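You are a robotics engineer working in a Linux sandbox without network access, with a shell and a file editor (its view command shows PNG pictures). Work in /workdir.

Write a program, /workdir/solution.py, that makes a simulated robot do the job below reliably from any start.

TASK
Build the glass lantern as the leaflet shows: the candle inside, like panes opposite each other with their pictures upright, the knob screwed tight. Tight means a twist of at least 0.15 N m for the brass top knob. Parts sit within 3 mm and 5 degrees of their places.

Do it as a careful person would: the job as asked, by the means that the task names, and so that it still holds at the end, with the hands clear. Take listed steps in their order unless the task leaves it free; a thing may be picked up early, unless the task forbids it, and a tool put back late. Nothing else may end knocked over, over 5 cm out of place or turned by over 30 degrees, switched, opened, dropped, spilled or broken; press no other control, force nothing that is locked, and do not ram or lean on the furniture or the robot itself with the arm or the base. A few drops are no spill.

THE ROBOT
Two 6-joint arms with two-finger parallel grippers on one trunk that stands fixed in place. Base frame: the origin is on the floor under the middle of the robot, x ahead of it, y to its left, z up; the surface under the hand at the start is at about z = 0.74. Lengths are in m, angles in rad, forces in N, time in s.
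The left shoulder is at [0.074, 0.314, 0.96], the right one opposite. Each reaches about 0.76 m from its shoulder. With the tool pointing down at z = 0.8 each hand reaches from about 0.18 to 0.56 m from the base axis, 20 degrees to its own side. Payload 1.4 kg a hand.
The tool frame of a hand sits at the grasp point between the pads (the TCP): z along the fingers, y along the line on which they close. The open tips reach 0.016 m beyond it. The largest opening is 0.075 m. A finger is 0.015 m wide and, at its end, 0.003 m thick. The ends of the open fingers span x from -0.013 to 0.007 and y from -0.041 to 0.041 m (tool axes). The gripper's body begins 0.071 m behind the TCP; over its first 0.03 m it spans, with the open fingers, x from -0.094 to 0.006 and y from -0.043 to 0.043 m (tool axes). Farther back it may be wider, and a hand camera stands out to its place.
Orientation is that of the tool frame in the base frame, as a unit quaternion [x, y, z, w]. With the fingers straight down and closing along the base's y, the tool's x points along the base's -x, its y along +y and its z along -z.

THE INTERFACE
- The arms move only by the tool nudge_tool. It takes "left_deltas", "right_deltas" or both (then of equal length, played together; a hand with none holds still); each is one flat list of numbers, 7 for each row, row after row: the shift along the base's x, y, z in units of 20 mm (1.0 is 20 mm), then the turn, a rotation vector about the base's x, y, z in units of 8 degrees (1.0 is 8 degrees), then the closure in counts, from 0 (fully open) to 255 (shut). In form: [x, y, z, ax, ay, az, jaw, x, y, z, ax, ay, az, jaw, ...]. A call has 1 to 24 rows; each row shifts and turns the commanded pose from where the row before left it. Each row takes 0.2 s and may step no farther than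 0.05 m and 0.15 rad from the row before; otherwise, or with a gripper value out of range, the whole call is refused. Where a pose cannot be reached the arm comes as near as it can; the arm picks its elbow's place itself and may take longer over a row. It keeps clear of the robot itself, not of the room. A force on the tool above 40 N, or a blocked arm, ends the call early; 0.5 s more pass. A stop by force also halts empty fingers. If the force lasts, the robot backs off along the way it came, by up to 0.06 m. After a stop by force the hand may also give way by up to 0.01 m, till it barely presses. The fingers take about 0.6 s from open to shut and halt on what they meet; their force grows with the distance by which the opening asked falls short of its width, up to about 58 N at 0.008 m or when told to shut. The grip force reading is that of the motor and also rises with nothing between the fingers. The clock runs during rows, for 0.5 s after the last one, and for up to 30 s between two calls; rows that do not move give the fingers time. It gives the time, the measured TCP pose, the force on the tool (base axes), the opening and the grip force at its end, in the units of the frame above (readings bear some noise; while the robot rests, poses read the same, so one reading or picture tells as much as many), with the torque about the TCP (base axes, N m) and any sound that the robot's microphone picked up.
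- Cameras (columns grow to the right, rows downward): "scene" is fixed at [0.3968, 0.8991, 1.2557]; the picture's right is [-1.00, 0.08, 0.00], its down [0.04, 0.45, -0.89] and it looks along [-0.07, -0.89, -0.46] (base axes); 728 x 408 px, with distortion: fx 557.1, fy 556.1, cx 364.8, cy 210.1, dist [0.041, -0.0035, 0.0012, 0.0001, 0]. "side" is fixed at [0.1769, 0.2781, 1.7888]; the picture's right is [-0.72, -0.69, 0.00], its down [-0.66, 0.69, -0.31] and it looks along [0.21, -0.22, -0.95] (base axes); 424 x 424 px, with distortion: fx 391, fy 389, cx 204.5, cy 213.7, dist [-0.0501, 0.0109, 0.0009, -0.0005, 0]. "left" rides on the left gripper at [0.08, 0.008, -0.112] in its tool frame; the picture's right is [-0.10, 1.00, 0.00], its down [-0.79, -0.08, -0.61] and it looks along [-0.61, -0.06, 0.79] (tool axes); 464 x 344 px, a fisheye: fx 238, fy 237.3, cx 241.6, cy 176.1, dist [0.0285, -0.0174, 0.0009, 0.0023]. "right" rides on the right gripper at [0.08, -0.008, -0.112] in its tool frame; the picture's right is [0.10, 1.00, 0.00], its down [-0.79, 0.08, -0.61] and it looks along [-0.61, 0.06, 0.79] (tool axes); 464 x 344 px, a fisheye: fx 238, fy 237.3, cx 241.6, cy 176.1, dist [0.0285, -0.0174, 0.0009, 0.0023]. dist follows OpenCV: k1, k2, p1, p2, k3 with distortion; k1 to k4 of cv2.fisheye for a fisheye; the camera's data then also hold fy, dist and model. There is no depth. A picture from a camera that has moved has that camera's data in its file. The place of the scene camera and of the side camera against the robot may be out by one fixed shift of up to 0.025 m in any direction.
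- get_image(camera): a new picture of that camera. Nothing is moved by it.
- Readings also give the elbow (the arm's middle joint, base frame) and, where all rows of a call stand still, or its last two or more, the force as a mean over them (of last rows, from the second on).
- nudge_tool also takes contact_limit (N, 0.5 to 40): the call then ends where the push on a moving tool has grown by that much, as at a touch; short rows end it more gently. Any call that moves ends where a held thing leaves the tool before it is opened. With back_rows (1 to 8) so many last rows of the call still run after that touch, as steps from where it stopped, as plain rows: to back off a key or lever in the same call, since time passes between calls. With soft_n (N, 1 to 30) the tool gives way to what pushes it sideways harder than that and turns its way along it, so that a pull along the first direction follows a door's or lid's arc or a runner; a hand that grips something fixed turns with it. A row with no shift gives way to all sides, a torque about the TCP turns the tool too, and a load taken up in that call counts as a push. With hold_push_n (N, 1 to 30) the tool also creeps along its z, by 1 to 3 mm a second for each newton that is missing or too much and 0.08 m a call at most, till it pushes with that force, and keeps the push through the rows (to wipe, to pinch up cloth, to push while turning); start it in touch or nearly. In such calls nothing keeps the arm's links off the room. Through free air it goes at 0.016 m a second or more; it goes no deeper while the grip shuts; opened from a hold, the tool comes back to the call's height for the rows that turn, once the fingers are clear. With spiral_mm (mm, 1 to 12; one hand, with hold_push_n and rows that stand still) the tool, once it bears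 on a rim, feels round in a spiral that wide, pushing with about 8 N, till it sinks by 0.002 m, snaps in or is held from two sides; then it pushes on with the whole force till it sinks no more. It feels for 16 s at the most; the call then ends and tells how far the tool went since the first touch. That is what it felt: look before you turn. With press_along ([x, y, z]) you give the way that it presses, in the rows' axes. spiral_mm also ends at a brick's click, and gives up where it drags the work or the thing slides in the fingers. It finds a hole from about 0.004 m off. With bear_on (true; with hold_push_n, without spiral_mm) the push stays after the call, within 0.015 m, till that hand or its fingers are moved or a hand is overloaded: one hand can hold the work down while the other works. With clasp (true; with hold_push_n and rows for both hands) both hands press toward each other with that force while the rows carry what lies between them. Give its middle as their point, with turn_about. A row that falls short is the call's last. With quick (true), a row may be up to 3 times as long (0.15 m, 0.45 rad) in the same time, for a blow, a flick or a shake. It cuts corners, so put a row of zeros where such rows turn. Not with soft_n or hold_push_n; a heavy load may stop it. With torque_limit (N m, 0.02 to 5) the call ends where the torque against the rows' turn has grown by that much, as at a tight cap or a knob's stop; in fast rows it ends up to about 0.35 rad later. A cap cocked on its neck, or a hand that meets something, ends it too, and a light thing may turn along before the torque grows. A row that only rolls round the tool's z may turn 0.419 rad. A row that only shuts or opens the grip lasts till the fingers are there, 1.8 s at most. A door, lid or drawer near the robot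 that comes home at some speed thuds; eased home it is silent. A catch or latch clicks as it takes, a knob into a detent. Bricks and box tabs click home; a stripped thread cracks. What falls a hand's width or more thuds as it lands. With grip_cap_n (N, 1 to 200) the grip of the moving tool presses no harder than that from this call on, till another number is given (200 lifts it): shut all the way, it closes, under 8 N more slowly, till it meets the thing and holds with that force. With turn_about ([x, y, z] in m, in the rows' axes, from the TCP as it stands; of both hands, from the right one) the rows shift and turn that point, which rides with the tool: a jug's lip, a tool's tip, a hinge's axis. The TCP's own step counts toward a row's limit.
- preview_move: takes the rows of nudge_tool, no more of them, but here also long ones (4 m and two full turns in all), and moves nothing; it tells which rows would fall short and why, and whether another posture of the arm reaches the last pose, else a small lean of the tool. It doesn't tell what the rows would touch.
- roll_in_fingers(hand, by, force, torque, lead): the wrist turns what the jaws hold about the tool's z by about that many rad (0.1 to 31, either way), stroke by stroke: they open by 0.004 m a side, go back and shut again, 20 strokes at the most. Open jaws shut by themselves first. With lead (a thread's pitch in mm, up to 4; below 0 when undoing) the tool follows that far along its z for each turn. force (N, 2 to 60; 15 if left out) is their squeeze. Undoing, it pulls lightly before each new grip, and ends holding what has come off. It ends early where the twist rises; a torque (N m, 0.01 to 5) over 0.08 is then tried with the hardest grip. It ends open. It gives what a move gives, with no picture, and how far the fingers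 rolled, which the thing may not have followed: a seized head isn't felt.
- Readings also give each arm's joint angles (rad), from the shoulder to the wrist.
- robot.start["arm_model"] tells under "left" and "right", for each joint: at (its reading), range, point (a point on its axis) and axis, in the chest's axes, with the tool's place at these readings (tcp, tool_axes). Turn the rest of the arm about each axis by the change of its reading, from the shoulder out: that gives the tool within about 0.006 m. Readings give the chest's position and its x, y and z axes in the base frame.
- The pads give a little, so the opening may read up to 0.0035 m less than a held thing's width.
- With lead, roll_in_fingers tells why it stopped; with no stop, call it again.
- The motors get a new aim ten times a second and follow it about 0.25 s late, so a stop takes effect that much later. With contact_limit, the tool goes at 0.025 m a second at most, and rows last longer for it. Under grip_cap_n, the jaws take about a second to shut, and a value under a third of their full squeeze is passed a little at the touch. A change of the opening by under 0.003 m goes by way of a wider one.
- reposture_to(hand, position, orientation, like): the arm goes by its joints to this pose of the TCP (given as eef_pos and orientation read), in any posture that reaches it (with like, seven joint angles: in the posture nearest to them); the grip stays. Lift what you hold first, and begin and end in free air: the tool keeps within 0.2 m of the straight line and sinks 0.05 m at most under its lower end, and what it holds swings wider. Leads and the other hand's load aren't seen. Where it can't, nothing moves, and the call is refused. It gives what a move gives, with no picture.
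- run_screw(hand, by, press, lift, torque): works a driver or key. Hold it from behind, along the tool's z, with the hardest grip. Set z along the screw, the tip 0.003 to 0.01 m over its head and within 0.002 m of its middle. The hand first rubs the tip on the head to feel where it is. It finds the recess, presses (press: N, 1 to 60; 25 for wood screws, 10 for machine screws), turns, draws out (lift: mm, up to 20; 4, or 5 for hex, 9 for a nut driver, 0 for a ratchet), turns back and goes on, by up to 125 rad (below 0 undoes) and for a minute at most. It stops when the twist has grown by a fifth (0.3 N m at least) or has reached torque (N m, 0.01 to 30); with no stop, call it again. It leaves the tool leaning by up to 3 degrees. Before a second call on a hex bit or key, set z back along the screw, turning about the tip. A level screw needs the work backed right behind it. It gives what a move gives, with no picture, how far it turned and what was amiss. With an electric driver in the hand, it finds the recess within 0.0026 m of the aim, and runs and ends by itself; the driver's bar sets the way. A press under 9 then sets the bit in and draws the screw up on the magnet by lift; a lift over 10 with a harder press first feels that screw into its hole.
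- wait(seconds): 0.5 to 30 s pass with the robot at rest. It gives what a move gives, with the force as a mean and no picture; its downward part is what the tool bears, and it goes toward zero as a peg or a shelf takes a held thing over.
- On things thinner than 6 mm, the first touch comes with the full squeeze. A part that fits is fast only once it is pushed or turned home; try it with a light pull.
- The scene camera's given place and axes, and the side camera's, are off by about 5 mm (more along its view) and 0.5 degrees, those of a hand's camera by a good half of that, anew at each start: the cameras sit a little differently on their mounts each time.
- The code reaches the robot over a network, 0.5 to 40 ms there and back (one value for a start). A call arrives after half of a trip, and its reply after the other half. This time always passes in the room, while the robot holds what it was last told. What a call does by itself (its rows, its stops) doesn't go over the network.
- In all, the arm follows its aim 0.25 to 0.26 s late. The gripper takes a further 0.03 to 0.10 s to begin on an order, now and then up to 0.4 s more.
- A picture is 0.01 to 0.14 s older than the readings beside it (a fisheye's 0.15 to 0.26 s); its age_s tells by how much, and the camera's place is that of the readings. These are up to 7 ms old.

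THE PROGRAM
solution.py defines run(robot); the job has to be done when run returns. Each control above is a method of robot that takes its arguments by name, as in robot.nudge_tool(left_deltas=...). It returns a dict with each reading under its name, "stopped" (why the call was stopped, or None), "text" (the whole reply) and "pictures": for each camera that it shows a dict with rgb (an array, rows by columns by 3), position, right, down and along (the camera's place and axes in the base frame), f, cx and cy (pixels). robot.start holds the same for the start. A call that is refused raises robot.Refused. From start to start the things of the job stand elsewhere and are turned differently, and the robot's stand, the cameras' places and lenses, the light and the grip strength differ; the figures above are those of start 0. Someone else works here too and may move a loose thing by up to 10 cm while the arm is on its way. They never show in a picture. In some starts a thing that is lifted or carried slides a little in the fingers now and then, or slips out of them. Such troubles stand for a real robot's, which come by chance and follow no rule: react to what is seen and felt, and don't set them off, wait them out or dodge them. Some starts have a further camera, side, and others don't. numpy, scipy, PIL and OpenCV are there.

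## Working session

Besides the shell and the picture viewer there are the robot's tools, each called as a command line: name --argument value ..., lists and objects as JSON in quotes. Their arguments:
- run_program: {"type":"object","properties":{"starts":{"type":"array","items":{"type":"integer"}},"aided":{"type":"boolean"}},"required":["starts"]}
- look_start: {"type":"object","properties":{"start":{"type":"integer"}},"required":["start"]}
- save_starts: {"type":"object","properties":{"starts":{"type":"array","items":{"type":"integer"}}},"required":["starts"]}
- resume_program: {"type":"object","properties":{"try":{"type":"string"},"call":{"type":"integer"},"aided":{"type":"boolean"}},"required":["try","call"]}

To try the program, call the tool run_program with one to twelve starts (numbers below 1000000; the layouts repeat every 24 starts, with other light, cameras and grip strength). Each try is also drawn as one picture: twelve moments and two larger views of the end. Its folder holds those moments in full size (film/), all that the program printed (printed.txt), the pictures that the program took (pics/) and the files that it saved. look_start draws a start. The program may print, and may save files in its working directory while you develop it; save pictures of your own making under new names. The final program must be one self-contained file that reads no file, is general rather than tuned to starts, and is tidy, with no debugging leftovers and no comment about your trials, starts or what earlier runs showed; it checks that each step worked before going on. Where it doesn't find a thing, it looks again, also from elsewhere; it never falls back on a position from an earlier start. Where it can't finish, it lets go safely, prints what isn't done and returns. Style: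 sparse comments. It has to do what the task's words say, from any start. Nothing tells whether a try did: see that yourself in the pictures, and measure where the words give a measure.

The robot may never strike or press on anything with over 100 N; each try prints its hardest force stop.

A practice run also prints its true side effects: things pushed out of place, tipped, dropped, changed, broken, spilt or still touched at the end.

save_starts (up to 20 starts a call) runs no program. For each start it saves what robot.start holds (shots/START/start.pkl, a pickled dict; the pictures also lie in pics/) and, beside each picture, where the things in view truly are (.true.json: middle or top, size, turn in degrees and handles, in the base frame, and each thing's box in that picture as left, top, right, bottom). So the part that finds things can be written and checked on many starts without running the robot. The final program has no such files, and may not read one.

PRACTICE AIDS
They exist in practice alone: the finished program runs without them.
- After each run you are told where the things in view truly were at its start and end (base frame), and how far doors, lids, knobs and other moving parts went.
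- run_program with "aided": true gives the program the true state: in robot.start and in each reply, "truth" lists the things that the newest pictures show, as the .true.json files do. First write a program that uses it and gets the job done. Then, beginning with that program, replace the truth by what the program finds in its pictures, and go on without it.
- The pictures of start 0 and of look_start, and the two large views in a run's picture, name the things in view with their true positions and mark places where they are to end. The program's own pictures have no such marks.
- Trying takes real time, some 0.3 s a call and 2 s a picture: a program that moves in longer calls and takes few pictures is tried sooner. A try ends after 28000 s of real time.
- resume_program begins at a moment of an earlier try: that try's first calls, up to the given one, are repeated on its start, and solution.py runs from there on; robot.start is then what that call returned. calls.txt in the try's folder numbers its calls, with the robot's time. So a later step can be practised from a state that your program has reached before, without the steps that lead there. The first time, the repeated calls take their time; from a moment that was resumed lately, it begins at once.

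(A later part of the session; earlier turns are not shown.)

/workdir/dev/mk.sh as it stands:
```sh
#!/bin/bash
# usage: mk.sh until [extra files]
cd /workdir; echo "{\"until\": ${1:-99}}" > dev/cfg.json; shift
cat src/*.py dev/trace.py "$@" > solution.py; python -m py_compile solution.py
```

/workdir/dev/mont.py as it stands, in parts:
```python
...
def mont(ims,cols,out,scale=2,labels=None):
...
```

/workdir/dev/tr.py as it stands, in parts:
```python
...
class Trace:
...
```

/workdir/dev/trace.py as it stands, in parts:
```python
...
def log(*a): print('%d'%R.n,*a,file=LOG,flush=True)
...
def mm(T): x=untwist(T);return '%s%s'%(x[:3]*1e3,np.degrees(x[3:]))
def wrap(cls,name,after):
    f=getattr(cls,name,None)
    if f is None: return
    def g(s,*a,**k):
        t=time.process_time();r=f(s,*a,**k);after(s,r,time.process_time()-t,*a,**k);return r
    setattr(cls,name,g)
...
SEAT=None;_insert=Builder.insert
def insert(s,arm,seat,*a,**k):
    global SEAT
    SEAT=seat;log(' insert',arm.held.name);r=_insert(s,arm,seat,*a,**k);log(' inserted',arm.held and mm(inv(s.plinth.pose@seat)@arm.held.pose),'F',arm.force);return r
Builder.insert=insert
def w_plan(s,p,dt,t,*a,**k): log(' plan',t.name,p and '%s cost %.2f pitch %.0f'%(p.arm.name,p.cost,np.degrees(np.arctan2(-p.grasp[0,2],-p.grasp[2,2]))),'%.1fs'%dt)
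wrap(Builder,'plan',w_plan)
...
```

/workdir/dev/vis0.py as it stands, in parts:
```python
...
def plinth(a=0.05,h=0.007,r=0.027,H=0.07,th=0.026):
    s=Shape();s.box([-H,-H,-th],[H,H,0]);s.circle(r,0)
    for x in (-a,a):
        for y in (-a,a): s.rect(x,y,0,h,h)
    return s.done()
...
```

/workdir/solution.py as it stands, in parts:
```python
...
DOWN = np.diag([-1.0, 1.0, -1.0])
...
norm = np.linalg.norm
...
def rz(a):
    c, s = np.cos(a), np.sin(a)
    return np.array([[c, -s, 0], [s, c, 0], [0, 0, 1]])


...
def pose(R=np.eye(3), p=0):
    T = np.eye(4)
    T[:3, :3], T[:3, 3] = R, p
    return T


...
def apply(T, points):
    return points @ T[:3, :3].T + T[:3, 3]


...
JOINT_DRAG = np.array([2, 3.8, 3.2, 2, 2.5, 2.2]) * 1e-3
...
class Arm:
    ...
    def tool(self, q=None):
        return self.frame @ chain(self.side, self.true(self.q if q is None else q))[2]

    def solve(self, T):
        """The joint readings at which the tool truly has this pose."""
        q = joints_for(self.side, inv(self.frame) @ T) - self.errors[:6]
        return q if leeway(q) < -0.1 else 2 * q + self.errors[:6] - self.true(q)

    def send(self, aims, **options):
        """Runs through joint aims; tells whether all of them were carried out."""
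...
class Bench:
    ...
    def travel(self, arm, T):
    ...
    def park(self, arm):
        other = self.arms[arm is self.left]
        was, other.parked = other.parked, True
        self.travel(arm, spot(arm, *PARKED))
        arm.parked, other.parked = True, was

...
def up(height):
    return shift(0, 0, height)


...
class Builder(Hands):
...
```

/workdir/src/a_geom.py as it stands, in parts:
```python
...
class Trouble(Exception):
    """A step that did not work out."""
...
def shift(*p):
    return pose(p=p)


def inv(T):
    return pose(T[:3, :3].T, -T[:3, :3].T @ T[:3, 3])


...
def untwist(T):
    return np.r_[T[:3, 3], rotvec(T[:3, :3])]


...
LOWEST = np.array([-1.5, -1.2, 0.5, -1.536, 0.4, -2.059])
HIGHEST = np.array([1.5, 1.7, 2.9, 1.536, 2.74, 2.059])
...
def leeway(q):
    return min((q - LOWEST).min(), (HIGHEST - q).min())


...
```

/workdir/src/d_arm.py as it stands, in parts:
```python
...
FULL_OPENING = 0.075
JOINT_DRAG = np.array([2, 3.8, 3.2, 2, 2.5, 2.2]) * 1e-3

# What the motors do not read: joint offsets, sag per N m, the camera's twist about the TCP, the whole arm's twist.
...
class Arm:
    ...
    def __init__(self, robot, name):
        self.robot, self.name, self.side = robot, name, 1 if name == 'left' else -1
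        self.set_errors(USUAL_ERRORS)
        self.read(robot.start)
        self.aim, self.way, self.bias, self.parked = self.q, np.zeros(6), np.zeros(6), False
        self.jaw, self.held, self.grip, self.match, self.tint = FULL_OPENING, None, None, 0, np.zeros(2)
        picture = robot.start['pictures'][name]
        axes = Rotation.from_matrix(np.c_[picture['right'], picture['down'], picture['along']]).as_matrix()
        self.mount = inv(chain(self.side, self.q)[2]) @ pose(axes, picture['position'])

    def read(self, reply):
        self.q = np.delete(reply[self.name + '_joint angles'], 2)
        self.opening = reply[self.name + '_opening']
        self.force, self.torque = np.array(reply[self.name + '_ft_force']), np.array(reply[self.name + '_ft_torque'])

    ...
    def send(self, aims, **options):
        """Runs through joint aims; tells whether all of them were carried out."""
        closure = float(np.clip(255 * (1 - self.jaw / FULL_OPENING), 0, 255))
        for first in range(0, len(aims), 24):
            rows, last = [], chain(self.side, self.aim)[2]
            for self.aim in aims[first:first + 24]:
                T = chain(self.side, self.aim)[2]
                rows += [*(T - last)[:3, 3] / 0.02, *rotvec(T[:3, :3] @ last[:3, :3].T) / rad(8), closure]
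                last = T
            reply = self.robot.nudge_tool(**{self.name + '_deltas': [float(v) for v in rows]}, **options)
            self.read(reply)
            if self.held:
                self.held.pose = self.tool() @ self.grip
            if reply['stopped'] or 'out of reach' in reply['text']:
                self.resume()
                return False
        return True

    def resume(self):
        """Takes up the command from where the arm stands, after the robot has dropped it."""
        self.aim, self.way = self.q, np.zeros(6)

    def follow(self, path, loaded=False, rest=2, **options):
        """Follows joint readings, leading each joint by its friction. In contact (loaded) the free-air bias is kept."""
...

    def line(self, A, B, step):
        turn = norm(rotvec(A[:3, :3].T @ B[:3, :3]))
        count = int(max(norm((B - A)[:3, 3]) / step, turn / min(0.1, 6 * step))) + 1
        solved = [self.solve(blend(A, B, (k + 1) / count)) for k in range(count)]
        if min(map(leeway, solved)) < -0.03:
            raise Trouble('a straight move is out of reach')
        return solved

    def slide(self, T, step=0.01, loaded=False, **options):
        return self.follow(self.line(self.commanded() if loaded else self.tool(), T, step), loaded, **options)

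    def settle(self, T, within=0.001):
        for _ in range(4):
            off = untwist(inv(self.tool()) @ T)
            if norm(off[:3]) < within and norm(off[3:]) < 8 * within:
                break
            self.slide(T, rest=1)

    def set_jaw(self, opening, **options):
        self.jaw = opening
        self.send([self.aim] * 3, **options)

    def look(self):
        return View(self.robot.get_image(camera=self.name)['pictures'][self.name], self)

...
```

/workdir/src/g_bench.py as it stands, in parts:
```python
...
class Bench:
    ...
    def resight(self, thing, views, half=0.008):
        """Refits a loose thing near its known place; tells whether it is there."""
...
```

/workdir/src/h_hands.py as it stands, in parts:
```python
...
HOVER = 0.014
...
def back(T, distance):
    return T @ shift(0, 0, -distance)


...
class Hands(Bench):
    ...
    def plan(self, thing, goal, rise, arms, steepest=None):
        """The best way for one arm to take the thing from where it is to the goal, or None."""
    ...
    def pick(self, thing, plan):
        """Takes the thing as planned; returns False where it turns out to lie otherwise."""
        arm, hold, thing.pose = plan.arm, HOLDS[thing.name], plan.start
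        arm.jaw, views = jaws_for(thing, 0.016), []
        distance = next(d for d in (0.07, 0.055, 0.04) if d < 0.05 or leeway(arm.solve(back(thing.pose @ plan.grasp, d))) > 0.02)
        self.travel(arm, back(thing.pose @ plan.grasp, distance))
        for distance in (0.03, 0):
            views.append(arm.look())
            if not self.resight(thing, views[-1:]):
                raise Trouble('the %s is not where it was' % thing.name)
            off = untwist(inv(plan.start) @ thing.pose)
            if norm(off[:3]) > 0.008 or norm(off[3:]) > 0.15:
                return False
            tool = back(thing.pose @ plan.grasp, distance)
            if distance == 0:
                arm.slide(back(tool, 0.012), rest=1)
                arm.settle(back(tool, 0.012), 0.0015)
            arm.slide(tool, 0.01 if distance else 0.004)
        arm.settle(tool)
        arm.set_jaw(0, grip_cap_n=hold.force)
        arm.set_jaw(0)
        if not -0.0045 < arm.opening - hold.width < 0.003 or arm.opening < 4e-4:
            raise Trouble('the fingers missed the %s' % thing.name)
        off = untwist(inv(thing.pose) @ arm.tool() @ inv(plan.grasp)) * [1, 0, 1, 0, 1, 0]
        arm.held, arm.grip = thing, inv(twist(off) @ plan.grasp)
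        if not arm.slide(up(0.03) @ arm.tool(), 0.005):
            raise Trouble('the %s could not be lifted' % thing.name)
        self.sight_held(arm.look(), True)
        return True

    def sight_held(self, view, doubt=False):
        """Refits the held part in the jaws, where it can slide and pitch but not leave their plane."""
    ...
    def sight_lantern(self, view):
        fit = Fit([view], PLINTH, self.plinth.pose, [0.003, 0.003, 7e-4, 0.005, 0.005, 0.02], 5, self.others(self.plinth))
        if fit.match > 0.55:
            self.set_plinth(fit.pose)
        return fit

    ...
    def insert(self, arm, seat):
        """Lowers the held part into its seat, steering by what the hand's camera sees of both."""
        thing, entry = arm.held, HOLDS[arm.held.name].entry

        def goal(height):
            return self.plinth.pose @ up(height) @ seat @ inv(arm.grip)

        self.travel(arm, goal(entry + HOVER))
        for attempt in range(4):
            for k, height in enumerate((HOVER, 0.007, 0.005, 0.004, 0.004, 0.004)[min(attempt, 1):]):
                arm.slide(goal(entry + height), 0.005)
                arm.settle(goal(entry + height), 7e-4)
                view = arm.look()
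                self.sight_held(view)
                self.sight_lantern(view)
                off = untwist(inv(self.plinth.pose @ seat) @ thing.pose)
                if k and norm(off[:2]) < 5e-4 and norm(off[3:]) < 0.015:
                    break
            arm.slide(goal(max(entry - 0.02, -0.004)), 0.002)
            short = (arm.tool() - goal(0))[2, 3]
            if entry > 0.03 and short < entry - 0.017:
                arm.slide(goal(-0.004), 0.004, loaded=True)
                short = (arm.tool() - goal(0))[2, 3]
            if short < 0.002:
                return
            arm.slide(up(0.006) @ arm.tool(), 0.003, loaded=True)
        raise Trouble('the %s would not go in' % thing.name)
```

```bash
cd /workdir; cat runs/008*/log.txt
```

```text
dz [ -0.3  -8.3 -28.7  37.1   0.   -0.3]
direct mean [-2.2  0.   0.7  0.4  2.8  0.2] sd [1.3 4.3 1.5 2.2 1.4 2.1] pos sd [0.6 0.1 1.4]
fast+ mean [-3.5 -8.7  3.6 -1.8 -0.5 -3.3] sd [2.3 2.5 3.3 3.7 1.4 1.7] pos sd [0.7 0.5 0.7]
fast- mean [-0.4  4.7  3.9 -2.1  4.7 -0.5] sd [1.6 0.9 2.7 1.5 1.8 1. ] pos sd [0.6 0.7 0.4]
slow+ mean [-4.5 -5.3  0.7 -1.1 -2.7 -6. ] sd [1.7 1.9 3.  1.4 2.6 2.4] pos sd [0.6 0.4 0.7]
slow- mean [-0.   9.8 -4.1  3.2  7.   0.5] sd [1.4 1.4 2.9 2.2 1.2 1.6] pos sd [0.6 0.3 0.6]
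dither mean [-2.  -0.8 -1.6  1.9  1.7 -2. ] sd [1.2 1.8 1.8 1.8 0.5 0.5] pos sd [0.6 0.4 0.7]
dither2 mean [-3.  -1.3  1.1  2.   1.5 -4.3] sd [0.5 1.2 2.8 2.5 1.5 1.9] pos sd [0.5 0.3 0.6]
ramp 1
   [5.9 5.4 5.9 6.4 7.9 8.4 6.9 4.4 3.9 6.4 6.9 5.4 4.9 7.4]
   [ 3.   1.5  4.   6.5  8.   6.5  9.  11.5 12.   9.5 12.  11.5 12.  12.5]
   [  2.4   6.9   6.4   1.9   0.4   0.9  -4.6  -8.1 -10.6  -8.1  -7.6  -5.1  -2.6  -6.1]
   [ 4.7  9.2  8.7  5.2  4.7  5.2  2.7 -1.8 -3.3 -1.8 -1.3 -0.8  1.7 -2.8]
   [1.3 0.8 3.3 5.8 4.3 5.8 8.3 1.8 0.3 1.8 4.3 4.8 5.3 7.8]
   [ 7.   6.5  7.   9.5 10.  10.5 12.   8.5  8.   5.5  6.   5.5  6.   6.5]
ramp -1
   [ 4.9  2.4  1.9  0.4 -0.1 -0.6 -0.1  1.4  0.9 -0.6 -1.1  1.4  2.9  2.4]
   [ 8.   5.5  3.   0.5 -2.  -2.5 -5.  -0.5 -3.  -5.5 -8.   0.5 -2.  -3.5]
   [-7.6 -5.1 -3.6 -1.1  0.4 -1.1  0.4 -0.1 -2.6 -0.1  2.4 -2.1 -2.6 -3.1]
   [-3.3 -0.8 -1.3  3.2  2.7  5.2  4.7  3.2  0.7  4.2  6.7  0.2  3.7  2.2]
   [ 5.3  2.8  0.3 -2.2 -0.7 -3.2 -5.7 -0.2 -2.7 -5.2 -5.7  0.8 -3.7 -2.2]
   [ 4.   1.5  1.  -1.5 -2.  -4.5 -4.  -3.5 -4.  -4.5  2.   4.5  4.   2.5]
creep [ 3.4  7.5 -0.1  2.2 -3.2  2.5]
creep [ 3.4  7.5  1.9  4.2 -1.2  4.5]
creep [ 3.4  7.5 -0.1  4.2 -1.2  4.5]
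creep [ 3.4  7.5 -0.1  4.2 -1.2  4.5]
dz [ -0.2   9.1 -53.7  44.5   0.   -0.2]
direct mean [-2.2 -0.6 -9.1 -8.3  2.  -4.1] sd [1.7 1.2 1.9 0.7 2.6 1.8] pos sd [0.5 0.4 0.6]
fast+ mean [-6.6  6.2 -7.1 -7.8 -2.  -6.9] sd [1.2 3.  2.6 0.4 0.7 2.4] pos sd [0.7 0.2 0.5]
fast- mean [-3.1 -5.4 -0.6 -8.3  1.9 -4.3] sd [1.5 2.5 5.2 0.7 2.3 1.2] pos sd [1.  0.5 0.4]
slow+ mean [-4.9  5.4 -4.4 -8.3 -2.3 -8.4] sd [0.5 2.6 5.5 0.7 1.  2.4] pos sd [1.  0.5 0.5]
slow- mean [ 1.3 -5.4  0.6 -7.9  5.5 -1.4] sd [0.7 1.7 2.4 0.  1.2 1.8] pos sd [0.5 0.4 0.3]
dither mean [-2.1 -0.8 -3.9 -8.3  2.9 -4.1] sd [0.7 2.1 4.6 0.7 1.7 1.8] pos sd [0.7 0.6 0.7]
dither2 mean [-4.2  1.4 -8.6 -7.9 -0.6 -8.1] sd [0.9 2.3 3.7 0.  1.4 0.9] pos sd [0.6 0.5 0.6]
ramp 1
   [4.9 7.4 5.9 5.4 7.9 3.4 3.9 5.4 5.9 4.4 5.9 6.4 4.9 4.4]
   [ 4.1  6.6  8.1 10.6 13.1  8.6  9.1  7.6 10.1  4.6  8.1  2.6  5.1  7.6]
   [ 7.4  9.9 12.4 14.9 17.4 12.9 15.4 16.9 17.4  5.9  8.4  5.9 10.4 10.9]
   [-5.4 -2.9 -0.4  2.1  4.6  5.1  9.6  8.1 10.6  6.1 10.6  6.1 10.6 11.1]
   [-1.2  1.3  2.8  3.3  5.8 -0.7  1.8  2.3  4.8  4.3  6.8  2.3  4.8  2.3]
   [ 7.9 10.4  9.9 10.4 12.9 10.4 12.9 13.4 13.9  6.4  8.9  7.4  7.9  9.4]
ramp -1
   [ 1.9  1.4 -0.1 -2.6  1.9  1.4  2.9  1.4  0.9  0.4  0.9  2.4  0.9  4.4]
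   [ 5.1  2.6  0.1 -2.4 -4.9 -7.4 -6.9 -9.4 -4.9 -7.4 -5.9 -5.4 -7.9 -6.4]
   [ 8.4  8.9  6.4  3.9  1.4 -1.1 -1.6 -0.1  4.4 -0.1  0.4  4.9  2.4  3.9]
   [ 8.6 10.1  7.6  5.1  2.6  0.1  0.6  0.1 -0.4 -2.9 -2.4 -2.9 -7.4 -7.9]
   [-0.2 -0.7 -3.2 -5.7 -0.2 -2.7 -1.2 -3.7 -5.2 -7.7 -4.2 -5.7 -8.2 -3.7]
   [ 6.9  5.4  2.9  0.4  4.9  2.4  3.9  3.4  0.9 -0.6  5.9  7.4  5.9  7.4]
creep [ 9.4  5.6  9.9  2.1  3.3 12.4]
creep [ 9.4  5.6  9.9  4.1  3.3 12.4]
creep [ 9.4  5.6  9.9  4.1  3.3 12.4]
creep [ 9.4  5.6  9.9  4.1  3.3 12.4]
```

```bash
cd /workdir; cat > dev/x1.py <<'E'
def run(robot):
    np.set_printoptions(precision=2,suppress=True,linewidth=200)
    B=Builder(robot);B.park(B.right);a=B.left;rng=np.random.default_rng(1);out=open('log.txt','w')
    def P(*x): print(*x,file=out,flush=True)
    tip=np.array([0,0,.09])
    V={'none':np.zeros(6),'old':JOINT_DRAG.copy(),'mid':np.array([1.5,4,1,1,2,1.5])*1e-3}
    for name,gain,thr in(('none',1,0),('none',.6,0),('mid',.6,1.5e-3),('old',.5,2e-3)):
      N=[];E=[];D=[];drag=V[name]
      for k in range(12):
        T=pose(rz(rng.uniform(-.8,.3))@DOWN,[rng.uniform(.3,.4),rng.uniform(.05,.2),rng.uniform(.93,1.)])
        B.travel(a,up(.012)@T);q=a.solve(T);way=np.sign(q-a.q);a.send([a.aim+q-a.q]*2)
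        for n in range(8):
            e=apply(a.tool(),tip)-apply(T,tip);E.append(e)
            if norm(e[:2])<4.5e-4 and abs(e[2])<.002: break
            d=q-a.q;w=np.where(abs(d)>thr,np.sign(d),way);a.send([a.aim+gain*d+(w-way)*drag]*2);way=w
        N.append(n);e0=apply(a.tool(),tip);d=a.solve(up(-.005)@T)-q;w=np.where(abs(d)>2e-3,np.sign(d),way);b=a.aim+(w-way)*drag
        a.send([b+d*x for x in(.33,.67,1,1)]);D.append(apply(a.tool(),tip)-e0+[0,0,.005])
      P(name,gain,N,'rms',np.sqrt(np.mean(np.square(E),0))*1e3,'descent mean',np.mean(D,0)*1e3,'rms',np.sqrt(np.mean(np.square(D),0))*1e3)
E
cat src/*.py dev/x1.py > solution.py
```

```text
(no output)
```

run_program --starts '[32]' --aided true

```text
start 32: the program crashed; ended at 5 s after 1 calls; force stops 0; side effects: none; picture: runs/009_start32/film.png
truly, at the start (base frame, m): lantern plinth middle [0.409, 0.143, 0.753], turned 132.0 degrees; grooved post middle [0.304, 0.343, 0.818], turned -86.0 degrees; grooved post middle [0.368, 0.347, 0.818], turned -86.0 degrees; grooved post middle [0.432, 0.351, 0.818], turned -86.0 degrees; grooved post middle [0.496, 0.355, 0.818], turned -86.0 degrees; sand dollar pane middle [0.363, 0.467, 0.805], turned -86.0 degrees; starfish pane middle [0.3, 0.463, 0.805], turned -86.0 degrees; starfish pane middle [0.427, 0.471, 0.805], turned -86.0 degrees; sand dollar pane middle [0.491, 0.475, 0.805], turned -86.0 degrees; brass candle cup middle [0.233, 0.22, 0.752], turned 40.0 degrees; stub candle middle [0.236, 0.051, 0.758], turned 133.0 degrees; lantern roof middle [0.502, -0.039, 0.778], turned -93.0 degrees; copper cowl middle [0.486, -0.286, 0.76], turned 165.0 degrees; brass top knob middle [0.232, -0.14, 0.754], turned -42.0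 degrees; pane board middle [0.395, 0.429, 0.749], turned -86.0 degrees; roof board middle [0.404, -0.18, 0.746], turned -90.0 degrees
truly, at the end (base frame, m): lantern plinth middle [0.409, 0.143, 0.753], turned 132.0 degrees; grooved post middle [0.304, 0.343, 0.818], turned -86.0 degrees; grooved post middle [0.368, 0.347, 0.818], turned -86.0 degrees; grooved post middle [0.432, 0.351, 0.818], turned -86.0 degrees; grooved post middle [0.496, 0.355, 0.818], turned -86.0 degrees; sand dollar pane middle [0.363, 0.467, 0.805], turned -86.0 degrees; starfish pane middle [0.3, 0.463, 0.805], turned -86.0 degrees; starfish pane middle [0.427, 0.471, 0.805], turned -86.0 degrees; sand dollar pane middle [0.491, 0.475, 0.805], turned -86.0 degrees; brass candle cup middle [0.233, 0.22, 0.752], turned 40.0 degrees; stub candle middle [0.236, 0.051, 0.758], turned 133.0 degrees; lantern roof middle [0.502, -0.039, 0.778], turned -93.0 degrees; copper cowl middle [0.486, -0.286, 0.76], turned 165.0 degrees; brass top knob middle [0.232, -0.14, 0.754], turned -42.0 degrees; pane board middle [0.395, 0.429, 0.749], turned -86.0 degrees; roof board middle [0.404, -0.18, 0.746], turned -90.0 degrees
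Traceback (most recent call last):
  File "solution.py", line 1361, in run
    B.travel(a,up(.012)@T);q=a.solve(T);way=np.sign(q-a.q);a.send([a.aim+q-a.q]*2)
    ~~~~~~~~^^^^^^^^^^^^^^
  File "solution.py", line 975, in travel
    raise Trouble('out of reach for the %s arm' % arm.name)
<run_path>.Trouble: out of reach for the left arm
```

```bash
cd /workdir; cat runs/009*/log.txt
```

```text
(no output)
```

```bash
cd /workdir; sed -i 's/rng.uniform(.3,.4),rng.uniform(.05,.2),rng.uniform(.93,1.)/rng.uniform(.3,.36),rng.uniform(.08,.2),rng.uniform(.9,.97)/' dev/x1.py; cat src/*.py dev/x1.py > solution.py
```

```text
(no output)
```

run_program --starts '[32]' --aided true

```text
start 32: the program ran to its end; ended at 414 s after 367 calls; force stops 0; side effects: none; picture: runs/010_start32/film.png
truly, at the start (base frame, m): lantern plinth middle [0.409, 0.143, 0.753], turned 132.0 degrees; grooved post middle [0.304, 0.343, 0.818], turned -86.0 degrees; grooved post middle [0.368, 0.347, 0.818], turned -86.0 degrees; grooved post middle [0.432, 0.351, 0.818], turned -86.0 degrees; grooved post middle [0.496, 0.355, 0.818], turned -86.0 degrees; sand dollar pane middle [0.363, 0.467, 0.805], turned -86.0 degrees; starfish pane middle [0.3, 0.463, 0.805], turned -86.0 degrees; starfish pane middle [0.427, 0.471, 0.805], turned -86.0 degrees; sand dollar pane middle [0.491, 0.475, 0.805], turned -86.0 degrees; brass candle cup middle [0.233, 0.22, 0.752], turned 40.0 degrees; stub candle middle [0.236, 0.051, 0.758], turned 133.0 degrees; lantern roof middle [0.502, -0.039, 0.778], turned -93.0 degrees; copper cowl middle [0.486, -0.286, 0.76], turned 165.0 degrees; brass top knob middle [0.232, -0.14, 0.754], turned -42.0 degrees; pane board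 middle [0.395, 0.429, 0.749], turned -86.0 degrees; roof board middle [0.404, -0.18, 0.746], turned -90.0 degrees
truly, at the end (base frame, m): lantern plinth middle [0.409, 0.143, 0.753], turned 132.0 degrees; grooved post middle [0.304, 0.343, 0.818], turned -86.0 degrees; grooved post middle [0.368, 0.347, 0.818], turned -86.0 degrees; grooved post middle [0.432, 0.351, 0.818], turned -86.0 degrees; grooved post middle [0.496, 0.355, 0.818], turned -86.0 degrees; sand dollar pane middle [0.363, 0.467, 0.805], turned -86.0 degrees; starfish pane middle [0.3, 0.463, 0.805], turned -86.0 degrees; starfish pane middle [0.427, 0.471, 0.805], turned -86.0 degrees; sand dollar pane middle [0.491, 0.475, 0.805], turned -86.0 degrees; brass candle cup middle [0.233, 0.22, 0.752], turned 40.0 degrees; stub candle middle [0.236, 0.051, 0.758], turned 133.0 degrees; lantern roof middle [0.502, -0.039, 0.778], turned -93.0 degrees; copper cowl middle [0.486, -0.286, 0.76], turned 165.0 degrees; brass top knob middle [0.232, -0.14, 0.754], turned -42.0 degrees; pane board middle [0.395, 0.429, 0.749], turned -86.0 degrees; leaflet middle [0.726, 0.144, 0.873], turned -94.0 degrees
```

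```bash
cd /workdir; cat runs/010*/log.txt
```

```text
none 1 [5, 5, 6, 7, 1, 2, 2, 7, 6, 4, 4, 7] rms [0.75 0.68 1.09] descent mean [0.3  0.01 1.36] rms [0.71 0.45 1.7 ]
none 0.6 [0, 4, 7, 7, 1, 5, 1, 7, 3, 7, 4, 1] rms [0.93 0.59 1.24] descent mean [ 0.13 -0.12  1.35] rms [0.73 0.51 1.66]
mid 0.6 [0, 2, 7, 7, 5, 7, 7, 7, 0, 2, 4, 2] rms [1.01 0.75 1.11] descent mean [ 0.78 -0.15  1.12] rms [1.29 0.55 1.52]
old 0.5 [7, 7, 3, 4, 7, 7, 3, 7, 0, 0, 7, 2] rms [1.17 0.77 1.12] descent mean [-0.58  0.33  0.31] rms [0.89 0.69 1.  ]
```

```bash
cd /workdir; python - <<'E'
import re
p='src/d_arm.py';s=open(p).read()
s=s.replace("JOINT_DRAG = np.array([2, 3.8, 3.2, 2, 2.5, 2.2]) * 1e-3\n","")
s=s.replace("self.aim, self.way, self.bias, self.parked = self.q, np.zeros(6), np.zeros(6), False","self.aim, self.bias, self.parked = self.q, np.zeros(6), False")
a=s.index("    def resume(self):");b=s.index("    def line(self, A")
s=s[:a]+'''    def follow(self, path, loaded=False, rest=1, **options):
        """Follows joint readings, making up for how far the arm trails; in contact (loaded), as it last did in free air."""
        if not loaded:
            self.bias = self.aim - self.q
        aims = [np.clip(q + self.bias, LOWEST, HIGHEST) for q in path]
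        return self.send(aims + aims[-1:] * rest, **options)

    def commanded(self):
        return self.tool(self.aim - self.bias)

'''+s[b:]
s=s.replace("                self.resume()\n","                self.aim = self.q\n")
a=s.index("    def settle(");b=s.index("    def set_jaw")
s=s[:a]+'''    def settle(self, T, within=0.001, tip=np.zeros(3)):
        """Corrects until a point of the tool lies where this pose has it; the height matters less."""
        for _ in range(8):
            off = apply(self.tool(), tip) - apply(T, tip)
            if norm(off[:2]) < within and abs(off[2]) < within + 0.001:
                break
            self.slide(T)

'''+s[b:]
open(p,'w').write(s)
p='src/h_hands.py';s=open(p).read()
a=s.index("        distance = next(d for d in");b=s.index("        arm.set_jaw(0, grip_cap_n")
s=s[:a]+'''        distance = next(d for d in (0.07, 0.055, 0.04) if d < 0.05 or leeway(arm.solve(back(thing.pose @ plan.grasp, d))) > 0.02)
        stations = [back(plan.grasp, distance), back(plan.grasp, 0.03)]
        if thing.name == 'pane':  # edge on, it would hardly show
            towards = np.sign(apply(inv(thing.pose), arm.middle - 0.3 * X)[1])
            stations = [shift(0, 0.055 * towards, 0) @ back(plan.grasp, 0.04)]
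        for station in stations:
            self.travel(arm, thing.pose @ station)
            if not self.resight(thing, [arm.look()]):
                raise Trouble('the %s is not where it was' % thing.name)
            off = untwist(inv(plan.start) @ thing.pose)
            if norm(off[:3]) > 0.008 or norm(off[3:]) > 0.15:
                return False
        tool = thing.pose @ plan.grasp
        near = back(tool, 0.06 if thing.name == 'pane' else 0.03)
        if thing.name == 'pane':
            self.travel(arm, near)
        arm.settle(near, 0.0015)
        arm.slide(back(tool, 0.012))
        arm.settle(back(tool, 0.012), 0.0015)
        arm.slide(tool, 0.004)
        arm.settle(tool)
'''+s[b:]
a=s.index("        self.travel(arm, goal(entry + HOVER))")
s=s[:a]+'''        self.travel(arm, goal(entry + HOVER))
        for attempt in range(6):
            for height in (HOVER, 0.006, 0.006, 0.006)[min(attempt, 1):]:
                aimed = goal(entry + height)
                arm.settle(aimed, 0.0015, arm.grip[:3, 3])
                view = arm.look()
                self.sight_held(view)
                self.sight_lantern(view)
                if height < HOVER and norm((goal(entry + height) - aimed)[:3, 3]) < 0.002:
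                    break
            arm.settle(goal(entry + 0.003), 5e-4, arm.grip[:3, 3])
            arm.slide(goal(entry - 0.009), 0.002)
            if (arm.tool() - goal(entry))[2, 3] < -0.004:
                arm.slide(goal(-0.005), 0.004, loaded=True)
                if (arm.tool() - goal(0))[2, 3] < 0.002:
                    return
            arm.slide(goal(entry + 0.008), 0.004, loaded=True)
        raise Trouble('the %s would not go in' % thing.name)
'''
open(p,'w').write(s)
s=open('dev/trace.py').read()
s=s.replace("def w_plan(","""def w_slide(s,r,dt,T,*a,**k):
    if SEAT is not None and s.held is not None and a and a[0]<.0045: log('    slide',mm(inv(B.plinth.pose@SEAT)@s.held.pose),'aim z %.1f'%((inv(B.plinth.pose@SEAT)@T@s.grip)[2,3]*1e3),'F',s.force)
wrap(Arm,'slide',w_slide)
def w_plan(""").replace("'F',arm.force);return r","'F',arm.force);SEAT=None;return r")
open('dev/trace.py','w').write(s)
E
sed -i 's/, rest=1)/)/' src/g_bench.py; dev/mk.sh 14
```

```text
(no output)
```

resume_program --try "007_start32" --call 294 --aided true

```text
start 32: the program ran to its end; ended at 553 s after 80 calls; force stops 0; side effects: lantern pane1 is still touched; picture: runs/011_start32/film.png
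truly, at the start (base frame, m): lantern plinth middle [0.409, 0.143, 0.753], turned 132.0 degrees; grooved post middle [0.304, 0.343, 0.818], turned -86.0 degrees; grooved post middle [0.368, 0.347, 0.818], turned -86.0 degrees; grooved post middle [0.432, 0.351, 0.818], turned -86.0 degrees; grooved post middle [0.496, 0.355, 0.818], turned -86.0 degrees; sand dollar pane middle [0.363, 0.467, 0.805], turned -86.0 degrees; starfish pane middle [0.3, 0.463, 0.805], turned -86.0 degrees; starfish pane middle [0.427, 0.471, 0.805], turned -86.0 degrees; sand dollar pane middle [0.491, 0.475, 0.805], turned -86.0 degrees; brass candle cup middle [0.233, 0.22, 0.752], turned 40.0 degrees; stub candle middle [0.236, 0.051, 0.758], turned 133.0 degrees; lantern roof middle [0.502, -0.039, 0.778], turned -93.0 degrees; copper cowl middle [0.486, -0.286, 0.76], turned 165.0 degrees; brass top knob middle [0.232, -0.14, 0.754], turned -42.0 degrees; pane board middle [0.395, 0.429, 0.749], turned -86.0 degrees; roof board middle [0.404, -0.18, 0.746], turned -90.0 degrees
truly, at the end (base frame, m): lantern plinth middle [0.323, 0.121, 0.753], turned 120.0 degrees; grooved post middle [0.341, 0.19, 0.826], turned -150.0 degrees; grooved post middle [-0.005, 0.165, 0.055], turned -107.0 degrees; grooved post middle [0.304, 0.053, 0.826], turned -150.0 degrees; grooved post middle [0.391, 0.103, 0.826], turned -150.0 degrees; sand dollar pane middle [0.364, 0.467, 0.805], turned -86.0 degrees; starfish pane middle [0.283, 0.158, 0.965], turned -150.0 degrees; starfish pane middle [0.428, 0.471, 0.805], turned -86.0 degrees; sand dollar pane middle [0.492, 0.475, 0.805], turned -86.0 degrees; brass candle cup middle [0.323, 0.122, 0.766], turned 25.0 degrees; stub candle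 middle [0.322, 0.122, 0.776], turned 163.0 degrees; lantern roof middle [0.502, -0.039, 0.778], turned -93.0 degrees; copper cowl middle [0.486, -0.286, 0.76], turned 165.0 degrees; brass top knob middle [0.232, -0.14, 0.754], turned -42.0 degrees; pane board middle [0.395, 0.429, 0.749], turned -86.0 degrees; roof board middle [0.404, -0.18, 0.746], turned -90.0 degrees
FAILED 8 Trouble('the pane would not go in')
```

```bash
cd /workdir; cat runs/011*/log.txt | cut -c1-220
```

```text
294 RESUMED /workdir/runs/007_start32/state8.pkl 0.0
294  plan pane left cost 0.73 pitch -0 0.0s
294   route 3 0.1s
297   resight pane True m0.72 f0.80 n108 err[ 3.   5.6 -1.5] t4/4 0.1s
297  plan pane left cost 0.70 pitch -0 0.0s
299   resight pane True m0.82 f0.64 n113 err[ 1.7  1.8 -0.4] t4/4 0.0s
299   route 2 0.0s
308   held pane m0.50 n80 grip [-1.7 -1.7 89.5][0.7 5.2 0.1] op2.6 err[-1.6 -4.6 -2.3] t6/4
308  insert pane
308   route 3 0.1s
313   held pane m0.72 n74 grip [-16.7  -2.8  89.7][1.1 4.9 0.2] op2.6 err[ 6.1  5.4 -2.1] t1/6
313   lantern m0.81 n141 err[-0.6 -0.8  0.9] t0/0 off[ 17.8  -1.1 142.3][-0.2  0.6 -0.3]
315   held pane m0.72 n72 grip [-17.7  -2.7  90.3][1.  4.3 0.1] op2.6 err[ 7.2  5.4 -3.4] t1/6
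315   lantern m0.75 n184 err[-0.7 -1.   0.5] t0/0 off[ -0.6   0.4 137.5][0.1 1.1 0.3]
319     slide [  0.3   0.1 124.7][ 0.1 -0.1 -0.3] aim z 122.0 F [ 0.2 -0.6  0.7]
321   !! nudge_tool None | left joints allow a turn about the tool's z of: [3.316, -1.047] heard: thud
321     slide [3.5 1.1 6.4][ 0.1 -0.5  0.1] aim z -5.0 F [1.1 0.9 9.7]
323     slide [  0.5   1.5 136.4][ 0.6 -0.2 -0. ] aim z 139.0 F [ 0.5 -0.2 -1.3]
326   held pane m0.62 n72 grip [-18.5  -2.7  89.8][1.3 3.  0. ] op2.6 err[13.9 10.4 -4.4] t2/25
326   lantern m0.75 n181 err[-0.5 -0.2  0.7] t1/0 off[ -2.7  -1.7 137.4][-0.3  1.2  0.1]
328     slide [  0.1  -0.2 122.3][-0.2 -0.1 -0. ] aim z 122.0 F [-0.7 -0.2 -1.5]
330     slide [ 1.  -3.9  6.2][-0.7 -0.4 -0.1] aim z -5.0 F [ 1.3 -0.3  8.9]
332     slide [ -0.4  -0.6 136.5][-0.2  0.  -0.1] aim z 139.0 F [ 0.1 -0.1 -2.2]
333   held pane m0.67 n72 grip [-18.5  -2.9  90. ][ 1.5  2.9 -0. ] op2.6 err[14.3 10.8 -4.5] t1/24
333   lantern m0.74 n183 err[-0.2  0.2  0.9] t1/0 off[ -1.5  -1.2 136.2][-0.3 -0.  -0.1]
337     slide [ -0.3   1.5 122.8][ 0.3  0.2 -0. ] aim z 122.0 F [ 0.  -0.2 -0.2]
339     slide [ 1.9 -2.5  6.1][-0.1 -0.  -0. ] aim z -5.0 F [ 1.6 -0.2  8.8]
341     slide [ -0.2   0.1 136.6][ 0.2  0.2 -0. ] aim z 139.0 F [-0.4 -0.2 -0.7]
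342   held pane m0.54 n72 grip [-19.   -2.3  89.6][1.  3.9 0.2] op2.6 err[15.4 10.5 -3.4] t0/24
342   lantern m0.74 n187 err[-0.6 -0.1  0.8] t1/0 off[  2.2   0.1 137.4][ 0.6 -0.9 -0.2]
350     slide [  0.2  -0.7 123.5][-0.2 -0.2 -0.2] aim z 122.0 F [ 1.6 -1.   0.3]
352     slide [ 1.6 -4.1  6.5][-0.4 -0.2 -0.1] aim z -5.0 F [-0.1  0.6  8.6]
354     slide [ -0.9  -1.5 138.4][-0.1  0.   0. ] aim z 139.0 F [-0.6 -0.4 -1.5]
356   held pane m0.60 n72 grip [-19.1  -2.2  89. ][1.  4.5 0.3] op2.6 err[15.4 10.5 -3.5] t1/25
356   lantern m0.77 n174 err[ 0.2 -0.1  1. ] t1/0 off[  0.5  -0.5 139.1][-0.1 -0.8 -0. ]
360     slide [  0.8  -1.  122.2][-0.2  0.  -0.1] aim z 122.0 F [-0.1  0.8 -0.8]
362     slide [ 2.8 -3.7  7. ][-0.6 -0.1  0.1] aim z -5.0 F [ 0.9  0.5 10.2]
364     slide [  0.   -1.9 137.1][-0.3  0.2 -0. ] aim z 139.0 F [ 0.2 -1.  -1. ]
366   held pane m0.61 n72 grip [-19.   -2.2  88.3][1.  4.7 0.3] op2.6 err[15.4 11.1 -2.7] t1/26
366   lantern m0.72 n183 err[-0.3  0.3  1.3] t1/0 off[  0.3  -2.  137.6][-0.2 -0.1 -0.2]
370     slide [  0.2   0.4 121.9][ 0.1 -0.1  0.1] aim z 122.0 F [ 0.4  0.2 -0.4]
372     slide [ 2.5 -1.9  7.6][-0.4 -0.3  0.1] aim z -5.0 F [0.4 0.9 9.9]
374     slide [ -1.    0.5 136.4][ 0.1  0.1 -0. ] aim z 139.0 F [ 0.1  0.8 -1.8]
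374 l last):
  File "solution.py", line 1435, in run
    t0=time.process_time();step();f=os.path.abspath('state%d.pkl'%(k+1))
                           ~~~~^^
  File "solution.py", line 1345, in <lambda>
    steps += [lambda k=k: self.fit_in(self.panes[k], PANE_SEATS[k]) for k in range(4)]
                          ~~~~~~~~~~~^^^^^^^^^^^^^^^^^^^^^^^^^^^^^^
  File "solution.py", line 1338, in fit_in
    self.insert(plan.arm, seat)
    ~~~~~~~~~~~^^^^^^^^^^^^^^^^
  File "solution.py", line 1416, in insert
    SEAT=seat;log(' insert',arm.held.name);r=_insert(s,arm,seat,*a,**k);log(' inserted',arm.held and mm(inv(s.plinth.pose@seat)@arm.held.pose),'F',arm.force);SEAT=None;return r
                                             ~~~~~~~^^^^^^^^^^^^^^^^^^^
  File "solution.py", line 1242, in insert
    raise Trouble('the %s would not go in' % thing.name)
<run_path>.Trouble: the pane would not go in
```

```bash
cd /workdir; ls runs/011*/pics | grep png | tr '\n' ' '; OMP_NUM_THREADS=1 python dev/tr.py 011 a 3 1.3 0 297 299 308 313 315 326
```

```text
335_left.png 337_left.png 347_left.png 352_left.png 354_left.png 366_left.png 374_left.png 384_left.png 399_left.png 409_left.png 
```

View /workdir/v/a.png

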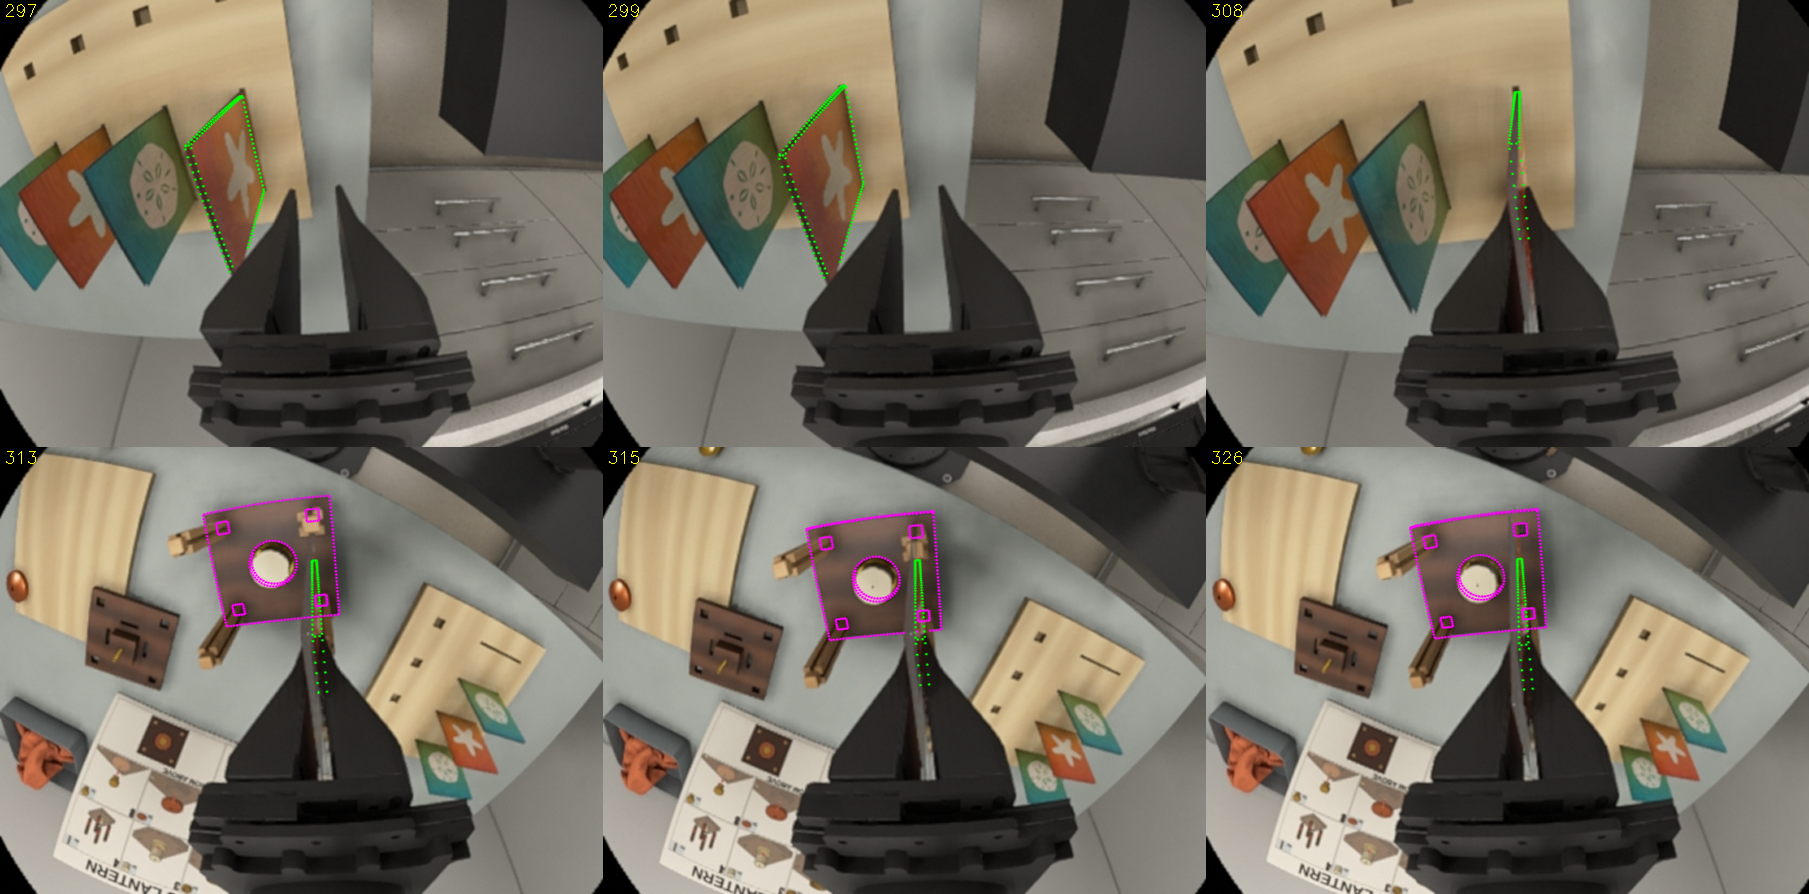

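```bash
cd /workdir; cat > /tmp/a.py <<'E'
exec(open('/workdir/dev/tr.py').read().split("if sys.argv[0]")[0])
def crop(v,c,w,h,z):
    im=v.rgb[...,::-1];x,y=int(c[0]-w/2),max(0,int(c[1]-h/2));im=(255*(im[y:y+h,x:x+w]/255)**.7).astype(np.uint8);return cv2.resize(im,None,fx=z,fy=z,interpolation=cv2.INTER_CUBIC)
t=Trace('011');u=Trace('007')
mont([crop(t.view(308),(243,150),90,180,4),crop(t.view(315),(243,130),90,180,4),crop(t.view(299),(170,130),90,180,4),crop(u.view(128),(243,160),60,120,6),crop(u.view(135),(243,170),60,120,6)],5,'v/a.png',1)
E
python /tmp/a.py
```

```text
(no output)
```

View /workdir/v/a.png

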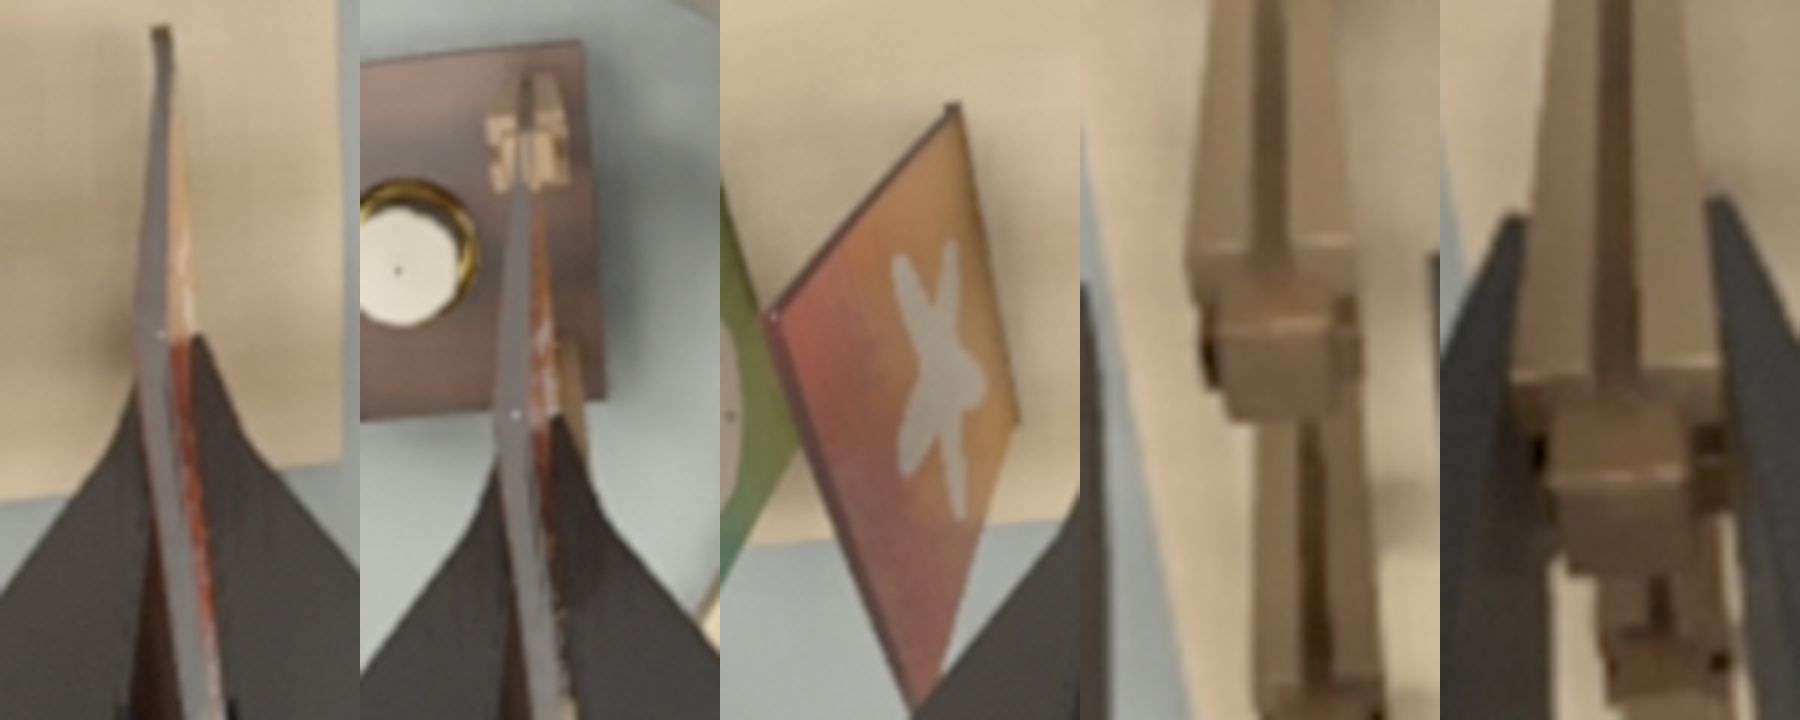

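```bash
cd /workdir; cat > solution.py <<'E'
def run(robot):
    def go(dz,n=6):
        r=robot.nudge_tool(left_deltas=[0,0,dz/20/n,0,0,0,255]*n+[0,0,0,0,0,0,255]*2)
        print(dz,r['left_eef_pos'],r['left_mean force'],r['left_finger_force'],[l for l in r['text'].split('\n') if not l.startswith(('left','right','chest','clock'))])
    for dz in(-12,-12,-15,-15,54,10,10): go(dz)
E
```

```text
(no output)
```

resume_program --try "007_start32" --call 292

```text
start 32: the program ran to its end; ended at 398 s after 7 calls; force stops 0; side effects: lantern post3 is still touched; picture: runs/012_start32/film.png
truly, at the start (base frame, m): lantern plinth middle [0.409, 0.143, 0.753], turned 132.0 degrees; grooved post middle [0.304, 0.343, 0.818], turned -86.0 degrees; grooved post middle [0.368, 0.347, 0.818], turned -86.0 degrees; grooved post middle [0.432, 0.351, 0.818], turned -86.0 degrees; grooved post middle [0.496, 0.355, 0.818], turned -86.0 degrees; sand dollar pane middle [0.363, 0.467, 0.805], turned -86.0 degrees; starfish pane middle [0.3, 0.463, 0.805], turned -86.0 degrees; starfish pane middle [0.427, 0.471, 0.805], turned -86.0 degrees; sand dollar pane middle [0.491, 0.475, 0.805], turned -86.0 degrees; brass candle cup middle [0.233, 0.22, 0.752], turned 40.0 degrees; stub candle middle [0.236, 0.051, 0.758], turned 133.0 degrees; lantern roof middle [0.502, -0.039, 0.778], turned -93.0 degrees; copper cowl middle [0.486, -0.286, 0.76], turned 165.0 degrees; brass top knob middle [0.232, -0.14, 0.754], turned -42.0 degrees; pane board middle [0.395, 0.429, 0.749], turned -86.0 degrees; roof board middle [0.404, -0.18, 0.746], turned -90.0 degrees
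truly, at the end (base frame, m): lantern plinth middle [0.323, 0.121, 0.753], turned 120.0 degrees; grooved post middle [0.342, 0.19, 0.826], turned -150.0 degrees; grooved post middle [0.255, 0.14, 0.826], turned -149.0 degrees; grooved post middle [0.305, 0.053, 0.826], turned -150.0 degrees; grooved post middle [0.388, 0.105, 0.839], turned -150.0 degrees; sand dollar pane middle [0.364, 0.467, 0.805], turned -86.0 degrees; starfish pane middle [0.3, 0.463, 0.805], turned -86.0 degrees; starfish pane middle [0.428, 0.471, 0.805], turned -86.0 degrees; sand dollar pane middle [0.492, 0.475, 0.805], turned -86.0 degrees; brass candle cup middle [0.323, 0.122, 0.766], turned 25.0 degrees; stub candle middle [0.323, 0.122, 0.776], turned 163.0 degrees; lantern roof middle [0.502, -0.039, 0.778], turned -93.0 degrees; copper cowl middle [0.486, -0.286, 0.76], turned 165.0 degrees; brass top knob middle [0.232, -0.14, 0.754], turned -42.0 degrees; roof board middle [0.404, -0.18, 0.746], turned -90.0 degrees; leaflet middle [0.726, 0.144, 0.873], turned -94.0 degrees
-12 [0.3835, 0.0982, 0.8722] [0.95, -0.72, 8.48] 30.8 []
-12 [0.3834, 0.0986, 0.8712] [1.13, -0.86, 14.88] 29.9 []
-15 [0.3839, 0.0984, 0.87] [-0.43, -0.68, 19.44] 30.6 []
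-15 [0.3849, 0.0971, 0.8684] [-0.82, 0.01, 26.06] 30.7 []
54 [0.3855, 0.0972, 0.8738] [-2.21, 1.28, 0.16] 30.6 []
10 [0.3857, 0.0972, 0.8786] [-0.27, -0.1, 0.01] 30.3 []
10 [0.3831, 0.0989, 0.8861] [-0.47, 0.03, -0.93] 31.3 []
```

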